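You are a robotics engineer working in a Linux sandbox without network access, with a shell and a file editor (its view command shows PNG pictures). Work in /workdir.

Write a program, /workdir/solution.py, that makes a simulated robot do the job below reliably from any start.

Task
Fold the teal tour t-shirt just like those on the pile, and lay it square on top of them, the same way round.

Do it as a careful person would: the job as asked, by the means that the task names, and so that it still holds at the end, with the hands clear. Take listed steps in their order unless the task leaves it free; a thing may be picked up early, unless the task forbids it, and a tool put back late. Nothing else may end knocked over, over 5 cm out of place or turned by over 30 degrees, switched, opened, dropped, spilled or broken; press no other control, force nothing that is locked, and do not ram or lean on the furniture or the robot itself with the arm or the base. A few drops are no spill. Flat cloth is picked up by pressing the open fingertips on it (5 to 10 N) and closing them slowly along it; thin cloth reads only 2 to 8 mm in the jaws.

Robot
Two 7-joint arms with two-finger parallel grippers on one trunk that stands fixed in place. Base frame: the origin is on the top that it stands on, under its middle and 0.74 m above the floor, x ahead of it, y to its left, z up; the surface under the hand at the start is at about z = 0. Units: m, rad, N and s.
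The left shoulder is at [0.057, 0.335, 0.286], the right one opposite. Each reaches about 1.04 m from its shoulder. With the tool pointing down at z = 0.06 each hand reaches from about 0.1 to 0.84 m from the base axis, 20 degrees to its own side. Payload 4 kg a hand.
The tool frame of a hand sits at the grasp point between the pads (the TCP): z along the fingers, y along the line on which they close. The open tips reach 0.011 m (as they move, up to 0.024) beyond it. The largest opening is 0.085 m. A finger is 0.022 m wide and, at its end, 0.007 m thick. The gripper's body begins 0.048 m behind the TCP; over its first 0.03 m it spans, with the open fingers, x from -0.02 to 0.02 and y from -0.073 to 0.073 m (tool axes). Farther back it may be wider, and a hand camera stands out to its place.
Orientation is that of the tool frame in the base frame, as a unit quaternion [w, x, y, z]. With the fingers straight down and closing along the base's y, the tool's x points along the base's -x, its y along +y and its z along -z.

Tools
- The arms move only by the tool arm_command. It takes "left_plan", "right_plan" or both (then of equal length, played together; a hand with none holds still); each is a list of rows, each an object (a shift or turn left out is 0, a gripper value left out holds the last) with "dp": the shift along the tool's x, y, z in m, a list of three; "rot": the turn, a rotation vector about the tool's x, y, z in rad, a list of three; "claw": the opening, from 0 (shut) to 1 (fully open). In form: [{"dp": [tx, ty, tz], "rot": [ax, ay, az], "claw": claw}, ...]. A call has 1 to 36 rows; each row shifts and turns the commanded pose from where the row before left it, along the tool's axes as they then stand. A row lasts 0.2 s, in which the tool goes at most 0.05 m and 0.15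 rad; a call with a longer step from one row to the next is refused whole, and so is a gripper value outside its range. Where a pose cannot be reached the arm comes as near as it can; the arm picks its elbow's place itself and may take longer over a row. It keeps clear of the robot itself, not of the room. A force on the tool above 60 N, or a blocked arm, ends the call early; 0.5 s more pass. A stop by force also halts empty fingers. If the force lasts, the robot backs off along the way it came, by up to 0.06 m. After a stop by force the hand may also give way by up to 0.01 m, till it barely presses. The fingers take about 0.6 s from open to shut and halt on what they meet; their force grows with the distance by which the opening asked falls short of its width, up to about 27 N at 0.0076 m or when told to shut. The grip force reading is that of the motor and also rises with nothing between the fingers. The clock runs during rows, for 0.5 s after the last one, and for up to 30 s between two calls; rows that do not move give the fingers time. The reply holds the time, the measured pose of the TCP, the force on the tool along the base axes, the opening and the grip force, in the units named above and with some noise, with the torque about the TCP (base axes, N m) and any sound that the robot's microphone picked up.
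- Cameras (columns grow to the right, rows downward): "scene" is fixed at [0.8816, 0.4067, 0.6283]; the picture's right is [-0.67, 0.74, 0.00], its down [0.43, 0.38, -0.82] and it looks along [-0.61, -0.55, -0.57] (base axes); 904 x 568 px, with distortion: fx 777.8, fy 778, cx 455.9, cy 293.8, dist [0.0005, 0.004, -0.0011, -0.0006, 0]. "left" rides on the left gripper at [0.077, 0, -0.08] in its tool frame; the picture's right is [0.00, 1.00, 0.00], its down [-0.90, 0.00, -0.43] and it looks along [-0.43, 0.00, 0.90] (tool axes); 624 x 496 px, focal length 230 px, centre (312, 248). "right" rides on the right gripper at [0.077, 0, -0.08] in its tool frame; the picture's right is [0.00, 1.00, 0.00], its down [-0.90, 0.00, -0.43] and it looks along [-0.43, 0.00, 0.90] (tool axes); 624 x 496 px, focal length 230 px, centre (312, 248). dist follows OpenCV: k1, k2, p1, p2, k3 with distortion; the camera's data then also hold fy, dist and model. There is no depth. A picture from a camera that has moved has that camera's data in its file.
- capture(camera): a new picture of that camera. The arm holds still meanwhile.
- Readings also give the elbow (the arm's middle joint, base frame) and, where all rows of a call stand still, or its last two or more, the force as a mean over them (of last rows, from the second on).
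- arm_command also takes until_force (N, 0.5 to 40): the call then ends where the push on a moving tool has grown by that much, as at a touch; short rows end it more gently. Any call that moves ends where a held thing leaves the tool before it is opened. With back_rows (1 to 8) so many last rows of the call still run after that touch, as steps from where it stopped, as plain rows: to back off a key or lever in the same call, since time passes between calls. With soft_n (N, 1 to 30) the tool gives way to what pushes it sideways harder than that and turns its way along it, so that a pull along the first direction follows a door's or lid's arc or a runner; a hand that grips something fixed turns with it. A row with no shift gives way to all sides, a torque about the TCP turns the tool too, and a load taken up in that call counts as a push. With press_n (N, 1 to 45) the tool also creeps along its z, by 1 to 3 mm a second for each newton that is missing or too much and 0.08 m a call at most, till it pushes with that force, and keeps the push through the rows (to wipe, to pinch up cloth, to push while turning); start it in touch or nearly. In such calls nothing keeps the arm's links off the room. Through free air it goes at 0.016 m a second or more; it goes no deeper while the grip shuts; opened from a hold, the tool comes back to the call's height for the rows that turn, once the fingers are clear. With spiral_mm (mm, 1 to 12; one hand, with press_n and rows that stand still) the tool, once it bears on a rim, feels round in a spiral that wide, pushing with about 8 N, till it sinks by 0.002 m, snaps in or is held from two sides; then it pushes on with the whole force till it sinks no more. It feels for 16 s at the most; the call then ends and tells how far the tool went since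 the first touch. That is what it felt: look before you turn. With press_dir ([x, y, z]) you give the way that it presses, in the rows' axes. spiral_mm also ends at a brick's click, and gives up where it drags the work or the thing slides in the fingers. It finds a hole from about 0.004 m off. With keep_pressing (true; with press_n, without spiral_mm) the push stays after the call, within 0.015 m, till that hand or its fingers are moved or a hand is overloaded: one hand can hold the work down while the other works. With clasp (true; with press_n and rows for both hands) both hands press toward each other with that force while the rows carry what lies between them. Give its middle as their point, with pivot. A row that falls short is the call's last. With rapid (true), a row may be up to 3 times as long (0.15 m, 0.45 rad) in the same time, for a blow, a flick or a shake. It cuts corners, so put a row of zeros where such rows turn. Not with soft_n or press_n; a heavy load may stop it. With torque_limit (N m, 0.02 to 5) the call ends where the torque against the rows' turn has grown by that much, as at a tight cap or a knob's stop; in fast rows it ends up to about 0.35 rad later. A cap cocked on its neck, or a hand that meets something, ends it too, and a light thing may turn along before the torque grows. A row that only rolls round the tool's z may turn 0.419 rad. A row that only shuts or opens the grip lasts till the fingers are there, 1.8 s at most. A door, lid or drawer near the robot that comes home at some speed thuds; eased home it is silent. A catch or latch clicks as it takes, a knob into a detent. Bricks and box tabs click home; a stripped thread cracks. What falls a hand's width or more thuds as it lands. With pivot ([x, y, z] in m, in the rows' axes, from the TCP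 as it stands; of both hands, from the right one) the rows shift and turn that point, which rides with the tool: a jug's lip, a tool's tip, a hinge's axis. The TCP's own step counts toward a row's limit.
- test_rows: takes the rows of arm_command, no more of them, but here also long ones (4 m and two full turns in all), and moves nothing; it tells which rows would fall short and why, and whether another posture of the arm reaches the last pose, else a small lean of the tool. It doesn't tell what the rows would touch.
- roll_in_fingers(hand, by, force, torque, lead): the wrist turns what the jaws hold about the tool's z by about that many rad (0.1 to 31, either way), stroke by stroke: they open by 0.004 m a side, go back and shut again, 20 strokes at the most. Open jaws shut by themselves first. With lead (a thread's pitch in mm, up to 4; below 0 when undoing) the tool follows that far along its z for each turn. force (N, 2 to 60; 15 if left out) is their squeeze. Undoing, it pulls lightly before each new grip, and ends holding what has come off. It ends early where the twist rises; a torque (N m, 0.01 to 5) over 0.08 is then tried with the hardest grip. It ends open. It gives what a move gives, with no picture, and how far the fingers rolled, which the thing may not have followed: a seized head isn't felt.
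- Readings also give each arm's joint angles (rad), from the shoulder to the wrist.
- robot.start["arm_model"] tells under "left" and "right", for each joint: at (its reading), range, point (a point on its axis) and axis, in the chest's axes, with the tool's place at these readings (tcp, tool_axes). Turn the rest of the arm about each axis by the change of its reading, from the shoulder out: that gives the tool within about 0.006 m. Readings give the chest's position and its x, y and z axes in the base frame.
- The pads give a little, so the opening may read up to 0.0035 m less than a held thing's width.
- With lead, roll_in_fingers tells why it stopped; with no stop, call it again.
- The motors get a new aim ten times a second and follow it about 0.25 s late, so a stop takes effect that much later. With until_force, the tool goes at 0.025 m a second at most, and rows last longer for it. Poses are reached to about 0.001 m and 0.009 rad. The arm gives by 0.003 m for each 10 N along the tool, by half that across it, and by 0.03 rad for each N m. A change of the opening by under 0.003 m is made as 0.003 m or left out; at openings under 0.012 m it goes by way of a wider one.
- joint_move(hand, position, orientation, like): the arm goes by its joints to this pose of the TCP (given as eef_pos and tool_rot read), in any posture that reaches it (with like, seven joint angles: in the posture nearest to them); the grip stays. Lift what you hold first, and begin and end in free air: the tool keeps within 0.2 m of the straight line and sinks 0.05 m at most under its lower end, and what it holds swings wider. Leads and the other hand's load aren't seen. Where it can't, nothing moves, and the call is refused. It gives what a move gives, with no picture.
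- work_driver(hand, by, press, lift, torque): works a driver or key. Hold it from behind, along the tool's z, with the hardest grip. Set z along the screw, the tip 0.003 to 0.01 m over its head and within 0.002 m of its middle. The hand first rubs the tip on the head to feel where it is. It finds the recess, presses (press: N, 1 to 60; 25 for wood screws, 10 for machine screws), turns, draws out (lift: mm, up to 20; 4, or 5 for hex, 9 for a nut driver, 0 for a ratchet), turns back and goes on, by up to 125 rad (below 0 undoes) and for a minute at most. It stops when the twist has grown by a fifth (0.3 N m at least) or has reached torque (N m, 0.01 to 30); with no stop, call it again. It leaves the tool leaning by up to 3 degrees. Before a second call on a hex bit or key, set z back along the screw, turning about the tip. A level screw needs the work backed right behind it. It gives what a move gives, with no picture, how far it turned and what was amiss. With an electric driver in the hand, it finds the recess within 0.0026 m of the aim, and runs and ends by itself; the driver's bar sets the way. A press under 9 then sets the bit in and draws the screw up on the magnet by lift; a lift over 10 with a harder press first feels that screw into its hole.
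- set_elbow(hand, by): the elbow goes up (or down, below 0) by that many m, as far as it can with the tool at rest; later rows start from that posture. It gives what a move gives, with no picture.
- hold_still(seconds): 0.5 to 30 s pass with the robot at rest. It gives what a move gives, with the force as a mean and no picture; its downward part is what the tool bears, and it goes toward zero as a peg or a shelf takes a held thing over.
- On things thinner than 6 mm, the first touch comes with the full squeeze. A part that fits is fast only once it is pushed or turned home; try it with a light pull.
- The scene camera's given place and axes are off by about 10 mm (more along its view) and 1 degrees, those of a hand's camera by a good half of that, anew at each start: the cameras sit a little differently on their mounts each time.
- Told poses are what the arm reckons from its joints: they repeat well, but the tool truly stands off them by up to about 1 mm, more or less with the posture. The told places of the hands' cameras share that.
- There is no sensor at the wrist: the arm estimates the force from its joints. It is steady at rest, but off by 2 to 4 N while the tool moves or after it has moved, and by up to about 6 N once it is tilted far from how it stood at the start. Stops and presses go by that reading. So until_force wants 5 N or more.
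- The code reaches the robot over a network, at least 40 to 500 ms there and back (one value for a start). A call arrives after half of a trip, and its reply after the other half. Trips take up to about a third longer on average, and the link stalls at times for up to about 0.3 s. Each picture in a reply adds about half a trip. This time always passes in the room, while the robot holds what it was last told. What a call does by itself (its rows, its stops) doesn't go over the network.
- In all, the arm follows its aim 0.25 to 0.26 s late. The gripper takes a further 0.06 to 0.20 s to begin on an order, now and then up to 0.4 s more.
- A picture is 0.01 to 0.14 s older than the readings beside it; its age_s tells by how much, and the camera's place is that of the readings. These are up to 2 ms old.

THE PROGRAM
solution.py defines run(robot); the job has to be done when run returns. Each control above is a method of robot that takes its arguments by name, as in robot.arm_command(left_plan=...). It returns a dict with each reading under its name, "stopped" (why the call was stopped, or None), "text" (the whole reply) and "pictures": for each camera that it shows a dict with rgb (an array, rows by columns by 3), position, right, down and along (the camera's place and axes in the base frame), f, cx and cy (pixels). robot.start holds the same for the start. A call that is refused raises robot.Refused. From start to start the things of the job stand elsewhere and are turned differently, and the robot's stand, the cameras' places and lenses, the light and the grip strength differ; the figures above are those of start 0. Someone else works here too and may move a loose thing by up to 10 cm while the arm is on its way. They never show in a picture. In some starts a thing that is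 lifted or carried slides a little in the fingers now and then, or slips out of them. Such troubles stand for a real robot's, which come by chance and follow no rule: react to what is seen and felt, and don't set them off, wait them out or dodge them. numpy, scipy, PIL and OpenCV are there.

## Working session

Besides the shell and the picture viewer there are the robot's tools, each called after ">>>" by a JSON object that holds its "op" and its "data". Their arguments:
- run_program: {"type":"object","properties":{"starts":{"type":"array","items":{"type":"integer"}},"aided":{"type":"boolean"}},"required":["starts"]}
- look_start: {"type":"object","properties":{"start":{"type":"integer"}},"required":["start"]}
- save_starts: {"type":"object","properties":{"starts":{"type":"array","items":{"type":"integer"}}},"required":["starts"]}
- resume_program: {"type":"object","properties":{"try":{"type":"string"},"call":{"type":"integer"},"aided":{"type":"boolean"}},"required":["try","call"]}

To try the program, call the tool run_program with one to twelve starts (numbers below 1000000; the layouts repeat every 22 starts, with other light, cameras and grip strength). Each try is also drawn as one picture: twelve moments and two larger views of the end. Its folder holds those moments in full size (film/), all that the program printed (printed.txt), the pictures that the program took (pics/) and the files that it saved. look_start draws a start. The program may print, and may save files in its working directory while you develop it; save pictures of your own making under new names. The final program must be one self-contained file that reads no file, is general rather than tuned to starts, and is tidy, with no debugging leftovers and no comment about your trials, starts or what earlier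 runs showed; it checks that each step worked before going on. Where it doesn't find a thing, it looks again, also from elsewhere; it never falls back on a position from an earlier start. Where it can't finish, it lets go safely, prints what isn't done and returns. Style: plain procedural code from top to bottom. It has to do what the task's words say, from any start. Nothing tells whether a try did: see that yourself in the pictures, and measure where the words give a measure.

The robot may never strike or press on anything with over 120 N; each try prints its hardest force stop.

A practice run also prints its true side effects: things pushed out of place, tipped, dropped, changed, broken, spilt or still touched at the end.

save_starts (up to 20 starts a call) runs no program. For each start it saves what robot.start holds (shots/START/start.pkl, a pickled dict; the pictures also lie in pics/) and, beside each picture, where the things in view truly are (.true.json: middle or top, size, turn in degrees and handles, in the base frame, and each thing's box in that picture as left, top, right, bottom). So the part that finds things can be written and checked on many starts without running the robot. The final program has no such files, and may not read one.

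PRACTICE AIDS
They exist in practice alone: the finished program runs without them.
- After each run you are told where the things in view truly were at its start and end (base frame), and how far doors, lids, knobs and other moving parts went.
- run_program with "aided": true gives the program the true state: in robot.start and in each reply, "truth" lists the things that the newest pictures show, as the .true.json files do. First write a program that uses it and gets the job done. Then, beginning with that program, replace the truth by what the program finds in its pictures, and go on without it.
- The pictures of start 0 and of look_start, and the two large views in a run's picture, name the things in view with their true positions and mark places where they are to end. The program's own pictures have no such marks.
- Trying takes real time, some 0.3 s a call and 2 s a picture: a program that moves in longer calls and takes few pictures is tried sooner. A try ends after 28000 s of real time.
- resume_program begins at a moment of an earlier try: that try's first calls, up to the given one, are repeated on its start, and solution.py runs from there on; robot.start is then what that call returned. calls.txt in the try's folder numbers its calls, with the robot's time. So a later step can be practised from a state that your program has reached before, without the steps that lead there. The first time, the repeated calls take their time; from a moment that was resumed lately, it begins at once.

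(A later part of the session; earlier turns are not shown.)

```bash
cd /workdir && wc -l src/*.py && cat src/a_base.py src/b_move.py
```

```text
  110 src/a_base.py
  233 src/b_move.py
  257 src/c_see.py
  121 src/d_plan.py
  349 src/e_steps.py
 1070 total
"""Fold a crumpled t-shirt and lay it on the pile of folded ones.

1. Survey: calibrate the hand cameras, find the table's edges and the pile.
2. Spread: hang the shirt from a corner, take the end that hangs lowest with the
   other hand and lay it down between both, until the collar lies open.
3. Halve: lift it by the shoulders and lay it down with the hem folded under.
4. Stack: lift it along one side's fold line and lay it on the pile so that both
   sides fold under.

Places on the shirt are (u, v): u across from the middle, v down from the collar.
A frame is (middle of the collar, direction from the collar to the hem).
"""
import itertools

import cv2
import numpy as np
from scipy import ndimage as ndi
from scipy.optimize import least_squares
from scipy.spatial.transform import Rotation

HANDS = ("left", "right")
SIDES = (1, -1)
SIDE = {"left": 1, "right": -1}
OTHER = {"left": "right", "right": "left"}
BASE = {"left": np.array([0.06, 0.33]), "right": np.array([0.06, -0.33])}
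MAST = np.zeros(2)
SHOULDER_Z, UPPER_ARM, FOREARM, HAND = 0.286, 0.4208, 0.3143, 0.334
ARM_REACH = 1.05
TIP = 0.024                     # from the TCP to the ends of the shut fingers
JAW = 0.085
BODY = np.array([[x, y, -0.07] for x in (-0.02, 0.02) for y in (-0.06, 0.06)]   # from the fingertips, tool axes
                + [[x, y, -0.04] for x in (-0.015, 0.015) for y in (-0.05, 0.05)]
                + [[0.105, y, -0.1] for y in (-0.025, 0.025)]
                + [[0.05 * np.cos(a), 0.05 * np.sin(a), z] for a in np.arange(8) * np.pi / 4 for z in (-0.14, -0.33)])

SHIRT_LENGTH = 0.665
FOLDED = np.array([0.275, 0.35])    # first guess at the width and length of a folded shirt
COLLAR_U = 0.077
SHOULDER_SLOPE = 0.47
SUN_V = 0.172                   # middle of the round print
HOLD_U, HOLD_V = 0.2, 0.08      # where the shoulders are held
LOOP = 0.026                    # cloth used up by the bend of a fold
HALVE_TOLERANCE, COLLAR_TOLERANCE = 0.02, 0.004
SKEW = 0.06                     # by how much the halved shirt hangs askew, per metre
WIDE_PINCH, HEM_BITE = 0.06, 0.027
ATTEMPTS, TIME_LIMIT = 15, 1400

RES = 0.0025
CORNER = np.array([-0.2, -1.0])
GRID = np.stack(np.meshgrid(np.arange(-0.2, 1.1, RES), np.arange(-1.0, 0.75, RES), indexing="ij"), -1)

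S = {}                          # the robot, its last reply and what has been found


class Mishap(Exception):
    """A step did not work; the shirt has to be put down and looked at again."""


# ---------------------------------------------------------------- geometry

def turn(v):
    return Rotation.from_rotvec(v).as_matrix()


def norm(v):
    return np.linalg.norm(v, axis=-1)


def unit(v):
    return v / np.maximum(norm(v), 1e-9)[..., None]


def perp(v):
    return np.stack([-v[..., 1], v[..., 0]], -1)


def dot(a, b):
    return (a * b).sum(-1)


def angle(v):
    return np.arctan2(v[..., 1], v[..., 0])


def heading(a):
    return np.stack([np.cos(a), np.sin(a)], -1)


def wrap(a, period=2 * np.pi):
    return (a + period / 2) % period - period / 2


def eased(n):
    u = np.arange(1, n + 1) / n
    return u - np.sin(2 * np.pi * u) / (2 * np.pi)


def place(frame, u, v):
    return frame[0] + u * perp(frame[1]) + v * frame[1]


def within(frame, p):
    return dot(p - frame[0], perp(frame[1])), dot(p - frame[0], frame[1])


def off_segment(a, b, p):
    t = np.clip(dot(p - a, b - a) / np.maximum(dot(b - a, b - a), 1e-9), 0, 1)
    return norm(a + t[..., None] * (b - a) - p)


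# ---------------------------------------------------------------- moving

def pose(hand):
    """Place of the fingertips, and the tool's axes."""
    w, x, y, z = S["reply"][hand + "_tool_rot"]
    axes = Rotation.from_quat([x, y, z, w]).as_matrix()
    return np.array(S["reply"][hand + "_eef_pos"], float) + TIP * axes[:, 2], axes


def tip(hand):
    return pose(hand)[0]


def gap(hand):
    return S["reply"][hand + "_finger_gap"]


def holding(hand):
    return 0.0012 < gap(hand) < 0.025


def azimuth(hand, p):
    return angle(p[:2] - BASE[hand])


def twist_in(hand, p, axes):
    """How far a tool with these axes is turned about its own z, from the plane of its arm."""
    return wrap(angle(axes[:2, 0] + axes[2, 0] / (1 - axes[2, 2]) * axes[:2, 2]) - azimuth(hand, p))


def twist_of(hand):
    return twist_in(hand, *pose(hand))


def ground(p, clear=0.012):
    """Height of what lies under p, with the pile taken as wider by clear."""
    return S["top"] * np.clip(1 - (off_pile(p[..., :2]) - clear) / 0.015, 0, 1) if "pile" in S else 0 * p[..., 0]


def aim(hand, p, twist, lean=0.0):
    """Tool axes at p: as near to the given outward lean as the arm allows."""
    a, t = azimuth(hand, p), np.linspace(-0.6, 1.7, 461)
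    out, up = norm(p[:2] - BASE[hand]) - HAND * np.sin(t), p[2] + HAND * np.cos(t) - SHOULDER_Z
    span = np.hypot(out, up)
    bend = np.arccos(np.clip((FOREARM ** 2 + span ** 2 - UPPER_ARM ** 2) / (2 * FOREARM * span), -1, 1))
    wrist = np.arctan2(up, out) - bend + np.pi / 2 - t
    strain = np.maximum([span - 0.705, 0.27 - span, 0.5 * (0.14 - out), 0.2 * (wrist - 1.9)], 0).sum(0)
    lean = t[(0.02 * abs(t - lean) + strain).argmin()]
    return turn(-lean * np.r_[perp(heading(a)), 0]) @ turn([0, 0, a + twist]) @ np.diag([1.0, -1.0, -1.0])


def sunk(p, axes):
    """How deep the gripper's body would be in the table or the pile."""
    body = p + BODY @ axes.T
    return max(0.0, (ground(body) + 0.006 - body[:, 2]).max())


def goal(hand, p, twist, opening=None, lean=0.0):
    """The pose nearest to p that is in reach and clear of the table and the pile."""
    out = p[:2] - BASE[hand]
    far = np.sqrt(ARM_REACH ** 2 - (p[2] - SHOULDER_Z) ** 2)
    near = np.interp(p[2], [0.3, 0.45, 0.62, 0.8], [0.15, 0.19, 0.22, 0.28])
    p = np.r_[BASE[hand] + unit(out) * np.clip(norm(out), near, far), p[2]]
    p[2] = max(p[2], ground(p, 0.028) + 0.012)
    axes = aim(hand, p, np.clip(twist, -2.8, 2.8), lean)
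    return p + [0, 0, sunk(p, axes)], axes, opening


def shifted(hand, by, opening=None):
    p, axes = pose(hand)
    return p + by, axes, opening


def move(legs, step=0.13, **options):
    """Go through legs, each a dict of hand: (fingertips, axes, opening), in rows of at most step."""
    hands = [h for h in HANDS if any(h in leg for leg in legs)]
    rapid = step > 0.045
    now, plans = {h: pose(h) for h in hands}, {h: [] for h in hands}
    for leg in legs:
        ends = {h: leg.get(h, (*now[h], None)) for h in hands}
        spins = {h: Rotation.from_matrix(now[h][1].T @ ends[h][1]).as_rotvec() for h in hands}
        rows = 1 + int(max(max(norm(ends[h][0] - now[h][0]) / step, norm(spins[h]) / (0.4 if rapid else 0.14))
                           for h in hands))
        for h in hands:
            axes = now[h][1]
            for _ in range(rows):
                turned = axes @ turn(spins[h] / rows)
                shift = axes.T @ ((ends[h][0] - now[h][0]) / rows - TIP * (turned - axes)[:, 2])
                row = {"dp": shift.tolist(), "rot": (spins[h] / rows).tolist()}
                if ends[h][2] is not None:
                    row["claw"] = float(ends[h][2] / JAW)
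                plans[h].append(row)
                axes = turned
            now[h] = ends[h][0], axes
    if rapid:
        options["rapid"] = True
    for i in range(0, len(plans[hands[0]]), 36):
        S["reply"] = S["robot"].arm_command(**{h + "_plan": plans[h][i:i + 36] for h in hands}, **options)
        stopped = S["reply"]["stopped"]
        if stopped and ("left the tool" in stopped or "until_force" not in options):
            raise Mishap(stopped)


def posture(hand, p, axes):
    """Joint angles, roughly, that reach this pose with the elbow up."""
    wrist = p - HAND * axes[:, 2] - np.r_[BASE[hand], SHOULDER_Z]
    a, span = angle(wrist), np.clip(norm(wrist), 0.25, 0.73)
    shoulder = (np.arctan2(norm(wrist[:2]), wrist[2])
                - np.arccos((UPPER_ARM ** 2 + span ** 2 - FOREARM ** 2) / (2 * UPPER_ARM * span)))
    elbow = np.pi - np.arccos((UPPER_ARM ** 2 + FOREARM ** 2 - span ** 2) / (2 * UPPER_ARM * FOREARM))
    lean = np.arctan2(axes[:2, 2] @ heading(a), -axes[2, 2])
    return [float(q) for q in (-SIDE[hand] * a, shoulder, 0, elbow, 0, np.pi - shoulder - elbow - lean,
                               -SIDE[hand] * twist_in(hand, p, axes))]


def travel(goals):
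    """Bring empty hands to their goals through free air."""
    low = {h: goal(h, np.r_[tip(h)[:2], S["top"] + 0.13], twist_of(h)) for h in goals if tip(h)[2] < S["top"] + 0.09}
    if low:
        move([low])
    todo = sorted(goals, key=lambda h: -norm(goals[h][0] - tip(OTHER[h])))
    for hand in todo * 2:
        p, axes = goals[hand][:2]
        if hand not in todo:
            continue
        x, y, z, w = Rotation.from_matrix(axes).as_quat().tolist()
        try:
            S["reply"] = S["robot"].joint_move(hand=hand, position=(p - TIP * axes[:, 2]).tolist(),
                                               orientation=[w, x, y, z], like=posture(hand, p, axes))
        except S["robot"].Refused:
            continue
        if S["reply"]["stopped"]:
            raise Mishap(S["reply"]["stopped"])
        todo = [h for h in todo if h != hand]
    if todo:
        move([{h: goals[h] for h in todo}])


def parked(hand):
    return goal(hand, np.array([0.25, SIDE[hand] * 0.66, 0.45]), np.clip(twist_of(hand), -1.5, 1.5), JAW)


def grip_pose(hand, spot, closing, later=0.0, beside=None):
    """Pose in which both fingertips touch the cloth at spot and close about along closing. The tool is
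    to be turned by later afterwards; the other hand may be at work beside it."""
    options = []
    for twist in np.arange(-2.6, 2.61, 0.04):
        axes = aim(hand, spot, twist)
        p = spot + [0, 0, 0.02 * abs(axes[2, 1]) + 0.008 * abs(axes[2, 0])]
        cost = (abs(wrap(angle(axes[:, 1]) - angle(closing), np.pi)) + 6 * abs(axes[2, 1]) + 80 * sunk(p, axes)
                + 0.03 * abs(twist + later / 2) + 2 * max(0, abs(twist + later) - 2.6))
        if beside is not None:
            cost += 3 * max(0, 0.16 - norm(spot[:2] + 0.08 * axes[:2, 0] - beside[:2]))
        options.append((cost, p, axes))
    return min(options, key=lambda option: option[0])[1:]


def pinch(poses, opening=0.04, least=0.0018):
    """Press the open fingertips on the cloth and close them along it, till each hand holds at least so much."""
    def at(hand, width, up, wiggle=0.0):
        p, axes = poses[hand]
        short = 0.057 - np.sqrt(0.057 ** 2 - (width / 2 - 0.0063) ** 2)     # open fingers end short of shut ones
        return p + short * axes[:, 2] + [0, 0, up], axes @ turn([0, 0, wiggle]), width

    hands = list(poses)
    travel({h: at(h, opening, S["top"] + 0.09) for h in hands})
    move([{h: at(h, opening, S["top"] + 0.015) for h in hands}], 0.04)
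    for deeper in (0.0, 0.0015, 0.003):
        down = [{h: at(h, opening, up) for h in hands} for up in (0.012, 0.012, 0.006, -deeper)]
        shut = [{h: at(h, opening * (1 - i / 7), 0.001 * i / 7 - deeper, 0.015 * (-1) ** i) for h in hands}
                for i in range(1, 8)]
        move(down + shut + [{}], 0.012)
        hands = [h for h in hands if gap(h) < least]
        if not hands:
            return
        opening += 0.007
        move([{h: shifted(h, [0, 0, 0.002], opening) for h in hands}, {}], 0.012)
    raise Mishap("the fingers caught too little cloth")


def let_go(hands, away=np.zeros(2)):
    move([{h: shifted(h, [0, 0, 0.002], 0.04) for h in hands}, {h: shifted(h, [0, 0, 0.004]) for h in hands}, {},
          {h: shifted(h, np.r_[away, 0.05]) for h in hands}, {h: shifted(h, np.r_[away, 0.09], JAW) for h in hands}], 0.03)


def open_hands():
    shut = [h for h in HANDS if gap(h) < 0.9 * JAW]
    if shut:
        move([{h: shifted(h, [0, 0, 0.003], JAW) for h in shut}, {}, {}], 0.03)


def line():
    """Middle (x, y, z), direction from right to left and length of the line between the hands."""
    left, right = tip("left"), tip("right")
    return np.r_[(left + right) / 2, np.pi / 2 + wrap(angle(left - right) - np.pi / 2), norm(left - right)]


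def sweep(lines, step=0.13):
    """Take the line between the hands through these; the tools turn with it."""
    turned = line()[3]
    yaw = {h: twist_of(h) + azimuth(h, tip(h)) - turned for h in HANDS}
    legs = []
    for x, y, z, a, width in lines:
        ends = {h: np.r_[[x, y] + SIDE[h] * width / 2 * heading(a), z] for h in HANDS}
        for h in HANDS * 2:     # where one hand falls short, the other must not pull away from it
            ends[h] = goal(h, ends[h], 0)[0]
            between = ends[OTHER[h]] - ends[h]
            ends[OTHER[h]] = ends[h] + unit(between) * min(norm(between), width)
        legs.append({h: goal(h, ends[h], yaw[h] + a - azimuth(h, ends[h])) for h in HANDS})
    move(legs, step)
    if not all(holding(h) for h in HANDS):
        raise Mishap("the cloth slipped out of the fingers")


def glide(end):
    """Take the line there so gently that the cloth hardly swings."""
    start = line()
    way = norm((end - start)[:3]) + abs(end - start)[3] * end[4] / 2
    sweep([start + (end - start) * share for share in eased(4 + int(way / 0.055))])


def lay(end, outward, track, drift=np.zeros(2), slew=0.0):
    """Carry the cloth to the start of the track, a list of (distance outward, height) from the line end,
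    and follow it. For each metre of height the line keeps aside by drift and turned by slew."""
    track = np.array(track, float)
    travelled = np.r_[0, np.cumsum(norm(np.diff(track, axis=0)))]
    marks = np.concatenate([[0]] + [np.linspace(a, b, 2 + int((b - a) / 0.042))[1:] for a, b in zip(travelled, travelled[1:])])
    lines = [end + np.r_[out * outward + up * drift, up, up * slew, 0]
             for out, up in zip(np.interp(marks, travelled, track[:, 0]), np.interp(marks, travelled, track[:, 1]))]
    glide(np.r_[lines[0][:2], max(lines[0][2] + 0.03, line()[2] - 0.05), lines[0][3:]])
    sweep(lines, 0.06)
```

```bash
cd /workdir && cat src/c_see.py src/d_plan.py
```

```text
# ---------------------------------------------------------------- seeing

def capture(hand):
    return hand, S["robot"].capture(camera=hand)["pictures"][hand]


def camera(view, mounts):
    """Place and axes of the view's camera, corrected for how it sits on its mount."""
    hand, picture = view
    axes = np.stack([picture["right"], picture["down"], picture["along"]], 1)
    return picture["position"] + axes @ mounts[hand][:3], axes @ turn(mounts[hand][3:])


def features(picture):
    grey = cv2.createCLAHE(3, (6, 6)).apply(cv2.cvtColor(picture["rgb"], cv2.COLOR_RGB2GRAY))
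    no_fingers = np.full(grey.shape, 255, np.uint8)
    no_fingers[int(picture["cy"]) + 40:] = 0
    points, looks = cv2.SIFT_create(1500, contrastThreshold=0.02, enable_precise_upscale=True).detectAndCompute(grey, no_fingers)
    rays = (np.reshape([p.pt for p in points], (-1, 2)) - [picture["cx"] - 0.5, picture["cy"] - 0.5]) / picture["f"]
    return np.c_[rays, np.ones(len(rays))], looks


def calibrate(views):
    """The errors of the two camera mounts that make the views agree with each other."""
    found, pairs = [features(picture) for _, picture in views], []
    for i, j in itertools.combinations(range(len(views)), 2):
        if min(len(found[i][0]), len(found[j][0])) > 3 and norm(np.subtract(views[i][1]["position"], views[j][1]["position"])) > 0.05:
            same = np.array([(a.queryIdx, a.trainIdx) for a, b in cv2.BFMatcher().knnMatch(found[i][1], found[j][1], 2)
                             if a.distance < 0.75 * b.distance])
            if len(same) > 3:
                pairs.append((i, j, found[i][0][same[:, 0]], found[j][0][same[:, 1]]))

    def pixels_off(x):
        cameras, off = [camera(view, {"left": x[:6], "right": x[6:]}) for view in views], []
        for i, j, a, b in pairs:
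            (p, first), (q, second) = cameras[i], cameras[j]
            across_a, across_b = np.cross(q - p, a @ first.T), np.cross(b @ second.T, q - p)
            off.append(views[i][1]["f"] * dot(across_a, b @ second.T)
                       / np.hypot(norm((across_a @ second)[:, :2]), norm((across_b @ first)[:, :2])))
        return off

    x, likely = np.zeros(12), np.tile([0.005] * 3 + [0.01] * 3, 2)
    for gate, scale in ((14, 3), (4, 1), (1.5, 0.4)):
        pairs = [(i, j, a[abs(off) < gate], b[abs(off) < gate]) for (i, j, a, b), off in zip(pairs, pixels_off(x))]
        x = least_squares(lambda x: np.concatenate(pixels_off(x) + [0.5 * x / likely]), x,
                          x_scale=likely, loss="cauchy", f_scale=scale).x
    return {"left": x[:6], "right": x[6:]}


def from_above(view, z, grid=GRID):
    """The view's colours at the points of a level grid."""
    (origin, axes), picture = camera(view, S["mounts"]), view[1]
    rays = (grid - origin[:2]) @ axes[:2] + (z - origin[2]) * axes[2]
    pixels = rays[..., :2] / np.maximum(rays[..., 2:], 1e-3) * picture["f"] + [picture["cx"] - 0.5, picture["cy"] - 0.5]
    image = cv2.remap(picture["rgb"], np.clip(pixels, -9, 2000).astype(np.float32), None, cv2.INTER_LINEAR)
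    return cv2.GaussianBlur(image.astype(np.float32), (0, 0), 0.7) + 1


def tints(image, table):
    """Logarithms of red, green and blue, measured against the wood within the mask table."""
    wood = image[table & (image[..., 0] > 1.25 * image[..., 2]) & (image[..., 0] > 60)]
    if len(wood) < 100:
        raise Mishap("the table is not in view")
    return np.moveaxis(np.log(image / np.median(wood[::5], 0)), -1, 0)


def materials(image, table):
    """Masks of the cloth, with its print, and of bare wood."""
    r, g, b = tints(image, table)
    teal = ndi.binary_opening((r - g < -0.42) & (r - b < -0.7) & (g > -1.9))
    teal |= ndi.binary_dilation(teal, iterations=2) & (r - b < -0.4) & (r - g < -0.22)
    gold = (g - b > 0.2) & (r - b > 0.2) & (g > -0.15) & ndi.binary_dilation(teal, iterations=14)
    cloth = solid(teal | gold)
    return cloth, (abs(r - b) < 0.4) & (abs(r - g) < 0.2) & (g > -1.1) & ~cloth


def solid(mask):
    mask = ndi.binary_opening(mask)
    return ndi.binary_fill_holes(mask | ndi.binary_closing(mask, iterations=3))


def contour(mask):
    outlines = cv2.findContours(mask.astype(np.uint8), cv2.RETR_EXTERNAL, cv2.CHAIN_APPROX_NONE)[0]
    return max(outlines, key=len)[:, 0, ::-1] * RES + CORNER


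def field(values):
    return lambda p: ndi.map_coordinates(values, np.moveaxis((p - CORNER) / RES, -1, 0), order=1, mode="nearest")


def distance_to(mask):
    """A function that tells how far points lie outside the mask (below 0: inside)."""
    outside, inside = [cv2.distanceTransform(m.astype(np.uint8), cv2.DIST_L2, cv2.DIST_MASK_PRECISE) for m in (~mask, mask)]
    return field(cv2.GaussianBlur(outside - inside - 0.5 * np.sign(outside - inside), (0, 0), 0.8) * RES)


def find_table(views):
    """Outward normals and offsets of the table's four edges."""
    grid = np.stack(np.meshgrid(np.arange(-0.95, 1.25, 0.005), np.arange(-1.3, 1.1, 0.005), indexing="ij"), -1)
    votes, ahead = 0, norm(grid - [0.2, -0.1]) < 0.2
    for view in views:
        image = from_above(view, 0.0, grid)
        r, g, b = tints(image, ahead)
        votes = votes + ((abs(r - g) < 0.12) & (abs(g - b) < 0.2) & (g > -0.45) | materials(image, ahead)[0])
    slope = np.stack(np.gradient(cv2.GaussianBlur(votes.astype(np.float32), (0, 0), 1)), -1)
    points, slope = grid[norm(slope) > 0.05], slope[norm(slope) > 0.05]
    tables = []
    for a in np.radians(np.arange(0, 90, 0.5)):
        normals = heading(a + np.arange(4) * np.pi / 2)
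        edges = np.array([np.histogram(points @ n, 260, (0.1, 1.4), weights=-slope @ n)[0] for n in normals])
        tables.append((edges.max(1).sum(), normals, 0.1025 + 0.005 * edges.argmax(1)))
    return max(tables, key=lambda table: table[0])[1:]


def ink_in(image, mask):
    """How fully each point of the cloth is printed, from 0 to 1."""
    inner = ndi.binary_erosion(mask, iterations=3)
    if not inner.any():
        return np.zeros(mask.shape)
    plain, full = np.percentile(image[inner, 0], [50, 99.5])
    return np.clip((image[..., 0] - 1.5 * plain) / max(full - 1.5 * plain, 10), 0, 1) * inner * (image[..., 0] > 0.9 * image[..., 2])


def find_prints(ink):
    """The frames of the shirts whose print shows: a sun, with lettering below it."""
    disc = np.hypot(*np.mgrid[-12:13, -12:13]) <= 11
    fill, frames = cv2.filter2D(ink, -1, disc / disc.sum()), []
    points, weights = GRID[ink > 0.1], ink[ink > 0.1]
    while fill.max() > 0.6:
        sun = GRID[np.unravel_index(fill.argmax(), fill.shape)]
        fill[norm(GRID - sun) < 0.12] = 0
        for _ in range(3):
            sun = points[(norm(points - sun) < 0.034) & (weights > 0.5)].mean(0)
        letters = (norm(points - sun) > 0.04) & (norm(points - sun) < 0.135)
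        offsets, strength = points[letters] - sun, weights[letters]
        if strength.sum() > 40:
            rough = angle(strength @ offsets)
            rows = [(np.sum(ndi.gaussian_filter1d(np.histogram(offsets @ heading(a), 140, (0, 0.14), weights=strength)[0], 2) ** 2), a)
                    for a in rough + np.radians(np.arange(-10, 10.1, 0.5))]
            down = heading((rough + max(rows)[1]) / 2)
            frames.append((sun - SUN_V * down, down))
    return frames


def top_edge(u):
    """How far the neck or the shoulder lies below the collar's tips."""
    return np.where(abs(u) < COLLAR_U, 0.021 * (1 - (abs(u) / COLLAR_U) ** 2.6), (abs(u) - COLLAR_U) * np.tan(SHOULDER_SLOPE))


def folded_outline(frame, width, length):
    u, v = np.linspace(-1, 1, 15)[:, None] * (width / 2 - 0.015), np.linspace(0.05, length - 0.015, 18)[:, None]
    return np.vstack([place(frame, u, top_edge(u)), place(frame, u, length), place(frame, width / 2, v), place(frame, -width / 2, v)])


def find_pile(view, near=None):
    """Frame, width and length of the folded shirt whose outline fits best round a print, or None."""
    image = from_above(view, S["top"])
    mask = materials(image, S["inside"] > 0.03)[0] & (S["inside"] > -0.15)
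    distance, fits = distance_to(mask), []
    size, weight = ([S["width"], S["length"]], 1.0) if "planned" in S else (FOLDED, 0.03)

    def misfit(x, printed):
        frame = x[:2], heading(x[2])
        known = np.r_[weight * (x[3:] - size), within(frame, printed[0]) - np.array([0, 0.01]), 0.1 * wrap(x[2] - angle(printed[1]))]
        return np.r_[distance(folded_outline(frame, x[3], x[4])), np.tile(known, 8)]

    for frame in find_prints(ink_in(image, mask)):
        if near is None or norm(place(frame, 0, SUN_V) - place(near, 0, SUN_V)) < 0.14:
            x = np.r_[frame[0], angle(frame[1]), size]
            for scale in (0.01, 0.003):
                x = least_squares(misfit, x, args=[frame], loss="cauchy", f_scale=scale, x_scale=[1, 1, 5, 1, 1], max_nfev=30).x
            fits.append((np.median(abs(misfit(x, frame)[:-40])), (x[:2], heading(x[2])), x[3], x[4]))
    best = min(fits, key=lambda fit: fit[0], default=(1,))
    return best[1:] if best[0] < 0.006 else None


def pile_height(above, views):
    """The height at which the other views show the pile's print where the view from above does."""
    origin, sun = camera(above, S["mounts"])[0], place(S["pile"], 0, SUN_V + 0.03)
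    patch = np.stack(np.meshgrid(*[np.arange(-0.09, 0.09, RES)] * 2, indexing="ij"), -1)

    def agreement(z):
        grid = origin[:2] + (sun + patch - origin[:2]) * (origin[2] - z) / (origin[2] - S["top"])
        reds = [np.maximum(image[..., 0] - image[..., 2], 0).ravel() for image in (from_above(v, z, grid) for v in [above] + views)]
        return sum(max(0, unit(reds[0]) @ unit(red)) ** 8 for red in reds[1:])

    return max(np.arange(0.01, 0.14, 0.001), key=agreement)


def hidden_by_pile(view):
    """Mask of what the pile covers in this view."""
    origin = camera(view, S["mounts"])[0]
    foot = folded_outline(S["pile"], S["width"], S["length"])
    corners = np.vstack([foot, origin[:2] + (foot - origin[:2]) * origin[2] / (origin[2] - S["top"])])
    mask = np.zeros(GRID.shape[:2], np.uint8)
    cv2.fillConvexPoly(mask, cv2.convexHull(np.int32((corners - CORNER)[:, ::-1] / RES + 0.5)), 1)
    return cv2.dilate(mask, cv2.getStructuringElement(cv2.MORPH_ELLIPSE, (13, 13))) > 0


def find_shirt(views, z):
    """What the views show of the shirt beside the pile, or None."""
    images, hidden = [from_above(view, z) for view in views], [hidden_by_pile(view) for view in views]
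    cloth, wood = np.swapaxes([materials(image, S["inside"] > 0.03) for image in images], 0, 1)
    cloth = (cloth & ~np.array(hidden)).any(0) & ~wood.any(0) & (S["inside"] > -0.01) & (GRID[..., 0] > -0.1)
    parts, count = ndi.label(ndi.binary_opening(cloth))
    sizes = np.bincount(parts[ndi.binary_erosion(cloth, iterations=4)], minlength=count + 2)[1:]
    if sizes.max() * RES ** 2 < 0.001:
        return None
    mask = solid(parts == 1 + sizes.argmax())
    return {"mask": mask, "points": GRID[mask], "outline": contour(mask), "hidden": np.all(hidden, 0),
            "inks": [ink_in(image, mask & ~covered) for image, covered in zip(images, hidden)]}


def print_frame(shirt):
    frames = [frame for ink in shirt["inks"] for frame in find_prints(ink)[:1]]
    return (np.mean([f[0] for f in frames], 0), unit(np.sum([f[1] for f in frames], 0))) if frames else None


def find_collar(shirt, near=None):
    """Fit the neck and both shoulder lines to the shirt's outline, anywhere or near a frame. Gives the
    misfit and (x, y, direction, slope of the shoulder at +u, of that at -u, scale of the neck)."""
    distance, outline = distance_to(shirt["mask"]), shirt["outline"]
    neck, run = np.linspace(-0.07, 0.07, 15)[:, None], np.arange(0.008, 0.14, 0.012)[:, None]
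    weights = np.r_[np.full(15, 1.5), np.tile(np.linspace(1, 0.5, len(run)), 2)]

    def misfit(x):
        frame, scale = (x[:, None, :2], heading(x[:, None, 2])), x[:, 5, None, None]
        edge = [place(frame, neck * scale, top_edge(neck))]
        for side, slope in ((1, x[:, 3, None, None]), (-1, x[:, 4, None, None])):
            edge.append(place(frame, side * (COLLAR_U * scale + run * np.cos(slope)), run * np.sin(slope)))
        chest = distance(place(frame, np.array([[-0.05], [0], [0.05]]), 0.07))
        return np.c_[distance(np.concatenate(edge, 1)) * weights, np.maximum(chest + 0.03, 0),
                     0.02 * (x[:, 3:5] - SHOULDER_SLOPE), 0.08 * (x[:, 5] - 1)]

    guesses = []
    for steps in range(46, 74, 4):
        ahead = np.roll(outline, steps, 0)
        for side in (1, -1):
            x = np.c_[(outline + ahead) / 2, angle(outline - ahead) + side * np.pi / 2,
                      np.tile([SHOULDER_SLOPE, SHOULDER_SLOPE, 1], (len(outline), 1))]
            guesses.append(x[abs(norm(outline - ahead) - 2 * COLLAR_U) < 0.012])
    guesses = np.vstack(guesses)
    guesses = guesses[room(guesses[:, :2]) > 0.025]
    if near:
        guesses = np.r_[near[0], angle(near[1]), SHOULDER_SLOPE, SHOULDER_SLOPE, 1][None]
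    if not len(guesses):
        return 1.0, None
    cost, fits = (np.minimum(abs(misfit(guesses)), 0.012) ** 2).sum(1), []
    for _ in range(4):
        x = guesses[cost.argmin()]
        cost[norm(guesses[:, :2] - x[:2]) < 0.03] = np.inf
        fit = least_squares(lambda x: misfit(x[None])[0], x, loss="soft_l1", f_scale=0.004,
                            x_scale=[1, 1, 10, 10, 10, 10], max_nfev=25)
        fits.append((np.sqrt(np.mean(fit.fun ** 2)), fit.x))
    return min(fits, key=lambda fit: fit[0])


# ---------------------------------------------------------------- where there is room

def on_table(p):
    normals, offsets = S["table"]
    return (offsets - p @ normals.T).min(-1)


def off_pile(p):
    u, v = within(S["pile"], p)
    q = np.stack([abs(u) - S["width"] / 2, abs(v - S["length"] / 2) - S["length"] / 2], -1)
    return norm(np.maximum(q, 0)) + np.minimum(q.max(-1), 0)


def off_robot(p):
    posts = np.min([norm(p - c) for c in (MAST, *BASE.values())], 0) - 0.05
    return np.minimum(posts, p[..., 0] + 0.02)


def room(p):
    return np.minimum(np.minimum(on_table(p), off_pile(p)), off_robot(p))


def reach(hand, p, near=0.17, far=0.71):
    """Margin by which a hand can work at p."""
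    base, r = BASE[hand], norm(p - BASE[hand])
    wrist = base + unit(p - base) * np.maximum(r, 0.27)[..., None]
    return np.min([r - near, far - r, p[..., 0] - 0.02, norm(p - MAST) - 0.14, off_segment(base, wrist, MAST) - 0.12,
                   off_segment(base, p, BASE[OTHER[hand]]) - 0.17], 0)


def apart(left, right):
    """Margin by which the two arms stay clear of each other."""
    a, b = BASE["left"], BASE["right"]
    crossed = ((dot(perp(left - a), right - a) * dot(perp(left - a), b - a) < 0)
               & (dot(perp(right - b), left - b) * dot(perp(right - b), a - b) < 0))
    return np.minimum(off_segment(a, left, right), off_segment(b, right, left)) - 0.15 - crossed


def both(left, right, near=0.17, far=0.71):
    return np.min([reach("left", left, near, far), reach("right", right, near, far), apart(left, right)], 0)


def best_site(margins_of):
    """The frame whose margins (a list of arrays, in metres) are best, and about the least of them."""
    def score(x):
        margins = np.array(margins_of((x[:, :2], heading(x[:, 2]))))
        return -0.012 * np.log(np.exp(np.minimum(-margins / 0.012, 200)).sum(0))

    def lattice(*axes):
        return np.stack(np.meshgrid(*axes), -1).reshape(-1, 3)

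    x = lattice(np.arange(0.0, 0.85, 0.035), np.arange(-0.65, 0.65, 0.035), np.radians(np.arange(0, 360, 10)))
    x = x[on_table(x[:, :2]) > -0.1]
    steps = np.linspace(-1, 1, 7)
    x = (x[score(x).argsort()[-5:], None] + lattice(0.025 * steps, 0.025 * steps, 0.12 * steps)).reshape(-1, 3)
    s = score(x)
    return (x[s.argmax(), :2], heading(x[s.argmax(), 2])), s.max()


def hang_site(hand):
    """Where the low end of a shirt hung from this hand is laid, and the way the hand then goes."""
    def margins(f):
        ends = [place(f, u, v) for u, v in ((0, 0), (0.08, 0.08), (-0.08, 0.08), (0, 0.16))]
        pairs = [{hand: place(f, 0, 0.44), OTHER[hand]: p} for p in ends]
        return ([room(p) - 0.05 for p in ends] + [reach(OTHER[hand], p) for p in ends]
                + [apart(p["left"], p["right"]) - 0.05 for p in pairs]
                + [reach(hand, place(f, 0, -0.24), 0.33, 0.88), reach(hand, f[0], 0.33, 0.9), reach(hand, place(f, 0, 0.2), 0.26, 0.9),
                   reach(hand, place(f, 0, 0.44), 0.22, 0.9), on_table(place(f, 0, 0.3)) - 0.06,
                   on_table(place(f, 0, 0.44)) - 0.02, off_robot(place(f, 0, 0.33)) - 0.1])
    return best_site(margins)


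def spread_site(hand, sleeve):
    """Where a shirt comes to lie face up, if this hand holds the sleeve on the side sleeve of u and the other
    one the opposite hem corner. The frame starts between the hands and points to where the cloth lies."""
    def margins(f):
        def at(x, y):       # x from the held sleeve towards the held hem corner
            return place(f, sleeve * (x - 0.365), y)

        def pair(y):
            return (at(0, y), at(0.73, y))[::SIDE[hand]]

        shoulders = (at(0.05, 0.19), at(0.34, 0.42))
        holds = [np.minimum(both(*shoulders[::way]), S["halve"][way * sleeve][1] + 0.015) for way in (1, -1)]
        return ([room(at(*p)) - 0.02 for p in ((0.03, 0.2), (0.08, 0.33), (0.2, 0.42), (0.35, 0.44))]
                + [np.maximum(*holds), both(*pair(0), far=0.97), both(*pair(0.15), far=0.95), both(*pair(0.42), far=0.95) + 0.03,
                   on_table(at(0.02, 0)), on_table(at(0.3, 0)) - 0.03, on_table(at(0.55, 0)), on_table(at(0.73, 0)) + 0.07,
                   on_table(at(0.54, 0.43)) + 0.06, off_robot(at(0.54, 0.43)) + 0.06, off_robot(at(0.45, 0.3)),
                   off_robot(at(0.55, 0.08)), off_pile(at(0.03, 0.03)) + 0.02, off_pile(at(0.3, 0.15)) + 0.04,
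                   0.07 + 0.3 * np.minimum(off_pile(at(0.54, 0.41)), 0.1), 0.12 + 0.15 * np.minimum(off_pile(at(0.6, 0.1)), 0.1)])
    return best_site(margins)


def shortfall():
    """How far the pile has to come along u, so that the left arm reaches over its far corner."""
    far = BASE["left"] - place(S["pile"], -S["width"] / 2, S["length"] - 0.03)
    return (norm(far) - ARM_REACH + 0.01) / (unit(far) @ perp(S["pile"][1])) if norm(far) > ARM_REACH + 0.02 else 0.0


def halve_site(side):
    """Where the shirt is folded in half, if the left hand holds the shoulder at u = side * HOLD_U."""
    half, length, fetched = S["width"] / 2, S["length"], shortfall() * perp(S["pile"][1])

    def free(p):
        return np.minimum(room(p), off_pile(p - fetched))

    def margins(f):
        def pair(v):
            return place(f, side * HOLD_U, v), place(f, -side * HOLD_U, v)

        foot, neck = place(f, half, length - 0.02), place(f, half, 0.09)
        flaps = [place(f, u, v) for u in (0.23, -0.23) for v in (0.08, 0.22, length)]
        return ([both(foot, neck), free(foot) - 0.04, free(neck) - 0.04, both(*pair(HOLD_V - 0.12), 0.2, 0.9) + 0.02,
                 both(*pair(HOLD_V), far=0.9), both(*pair(length + 0.04), 0.18, 0.95)]
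                + [off_pile(p) - 0.025 for p in pair(HOLD_V)]
                + [free(place(f, u, v)) for u in (half, 0, -half) for v in (0.02, 0.18, length)]
                + [np.min([on_table(p) + 0.08, off_pile(p - fetched) + (0.01 if fetched.any() else 0.06), off_robot(p) + 0.01], 0)
                   for p in flaps])
    return best_site(margins)
```

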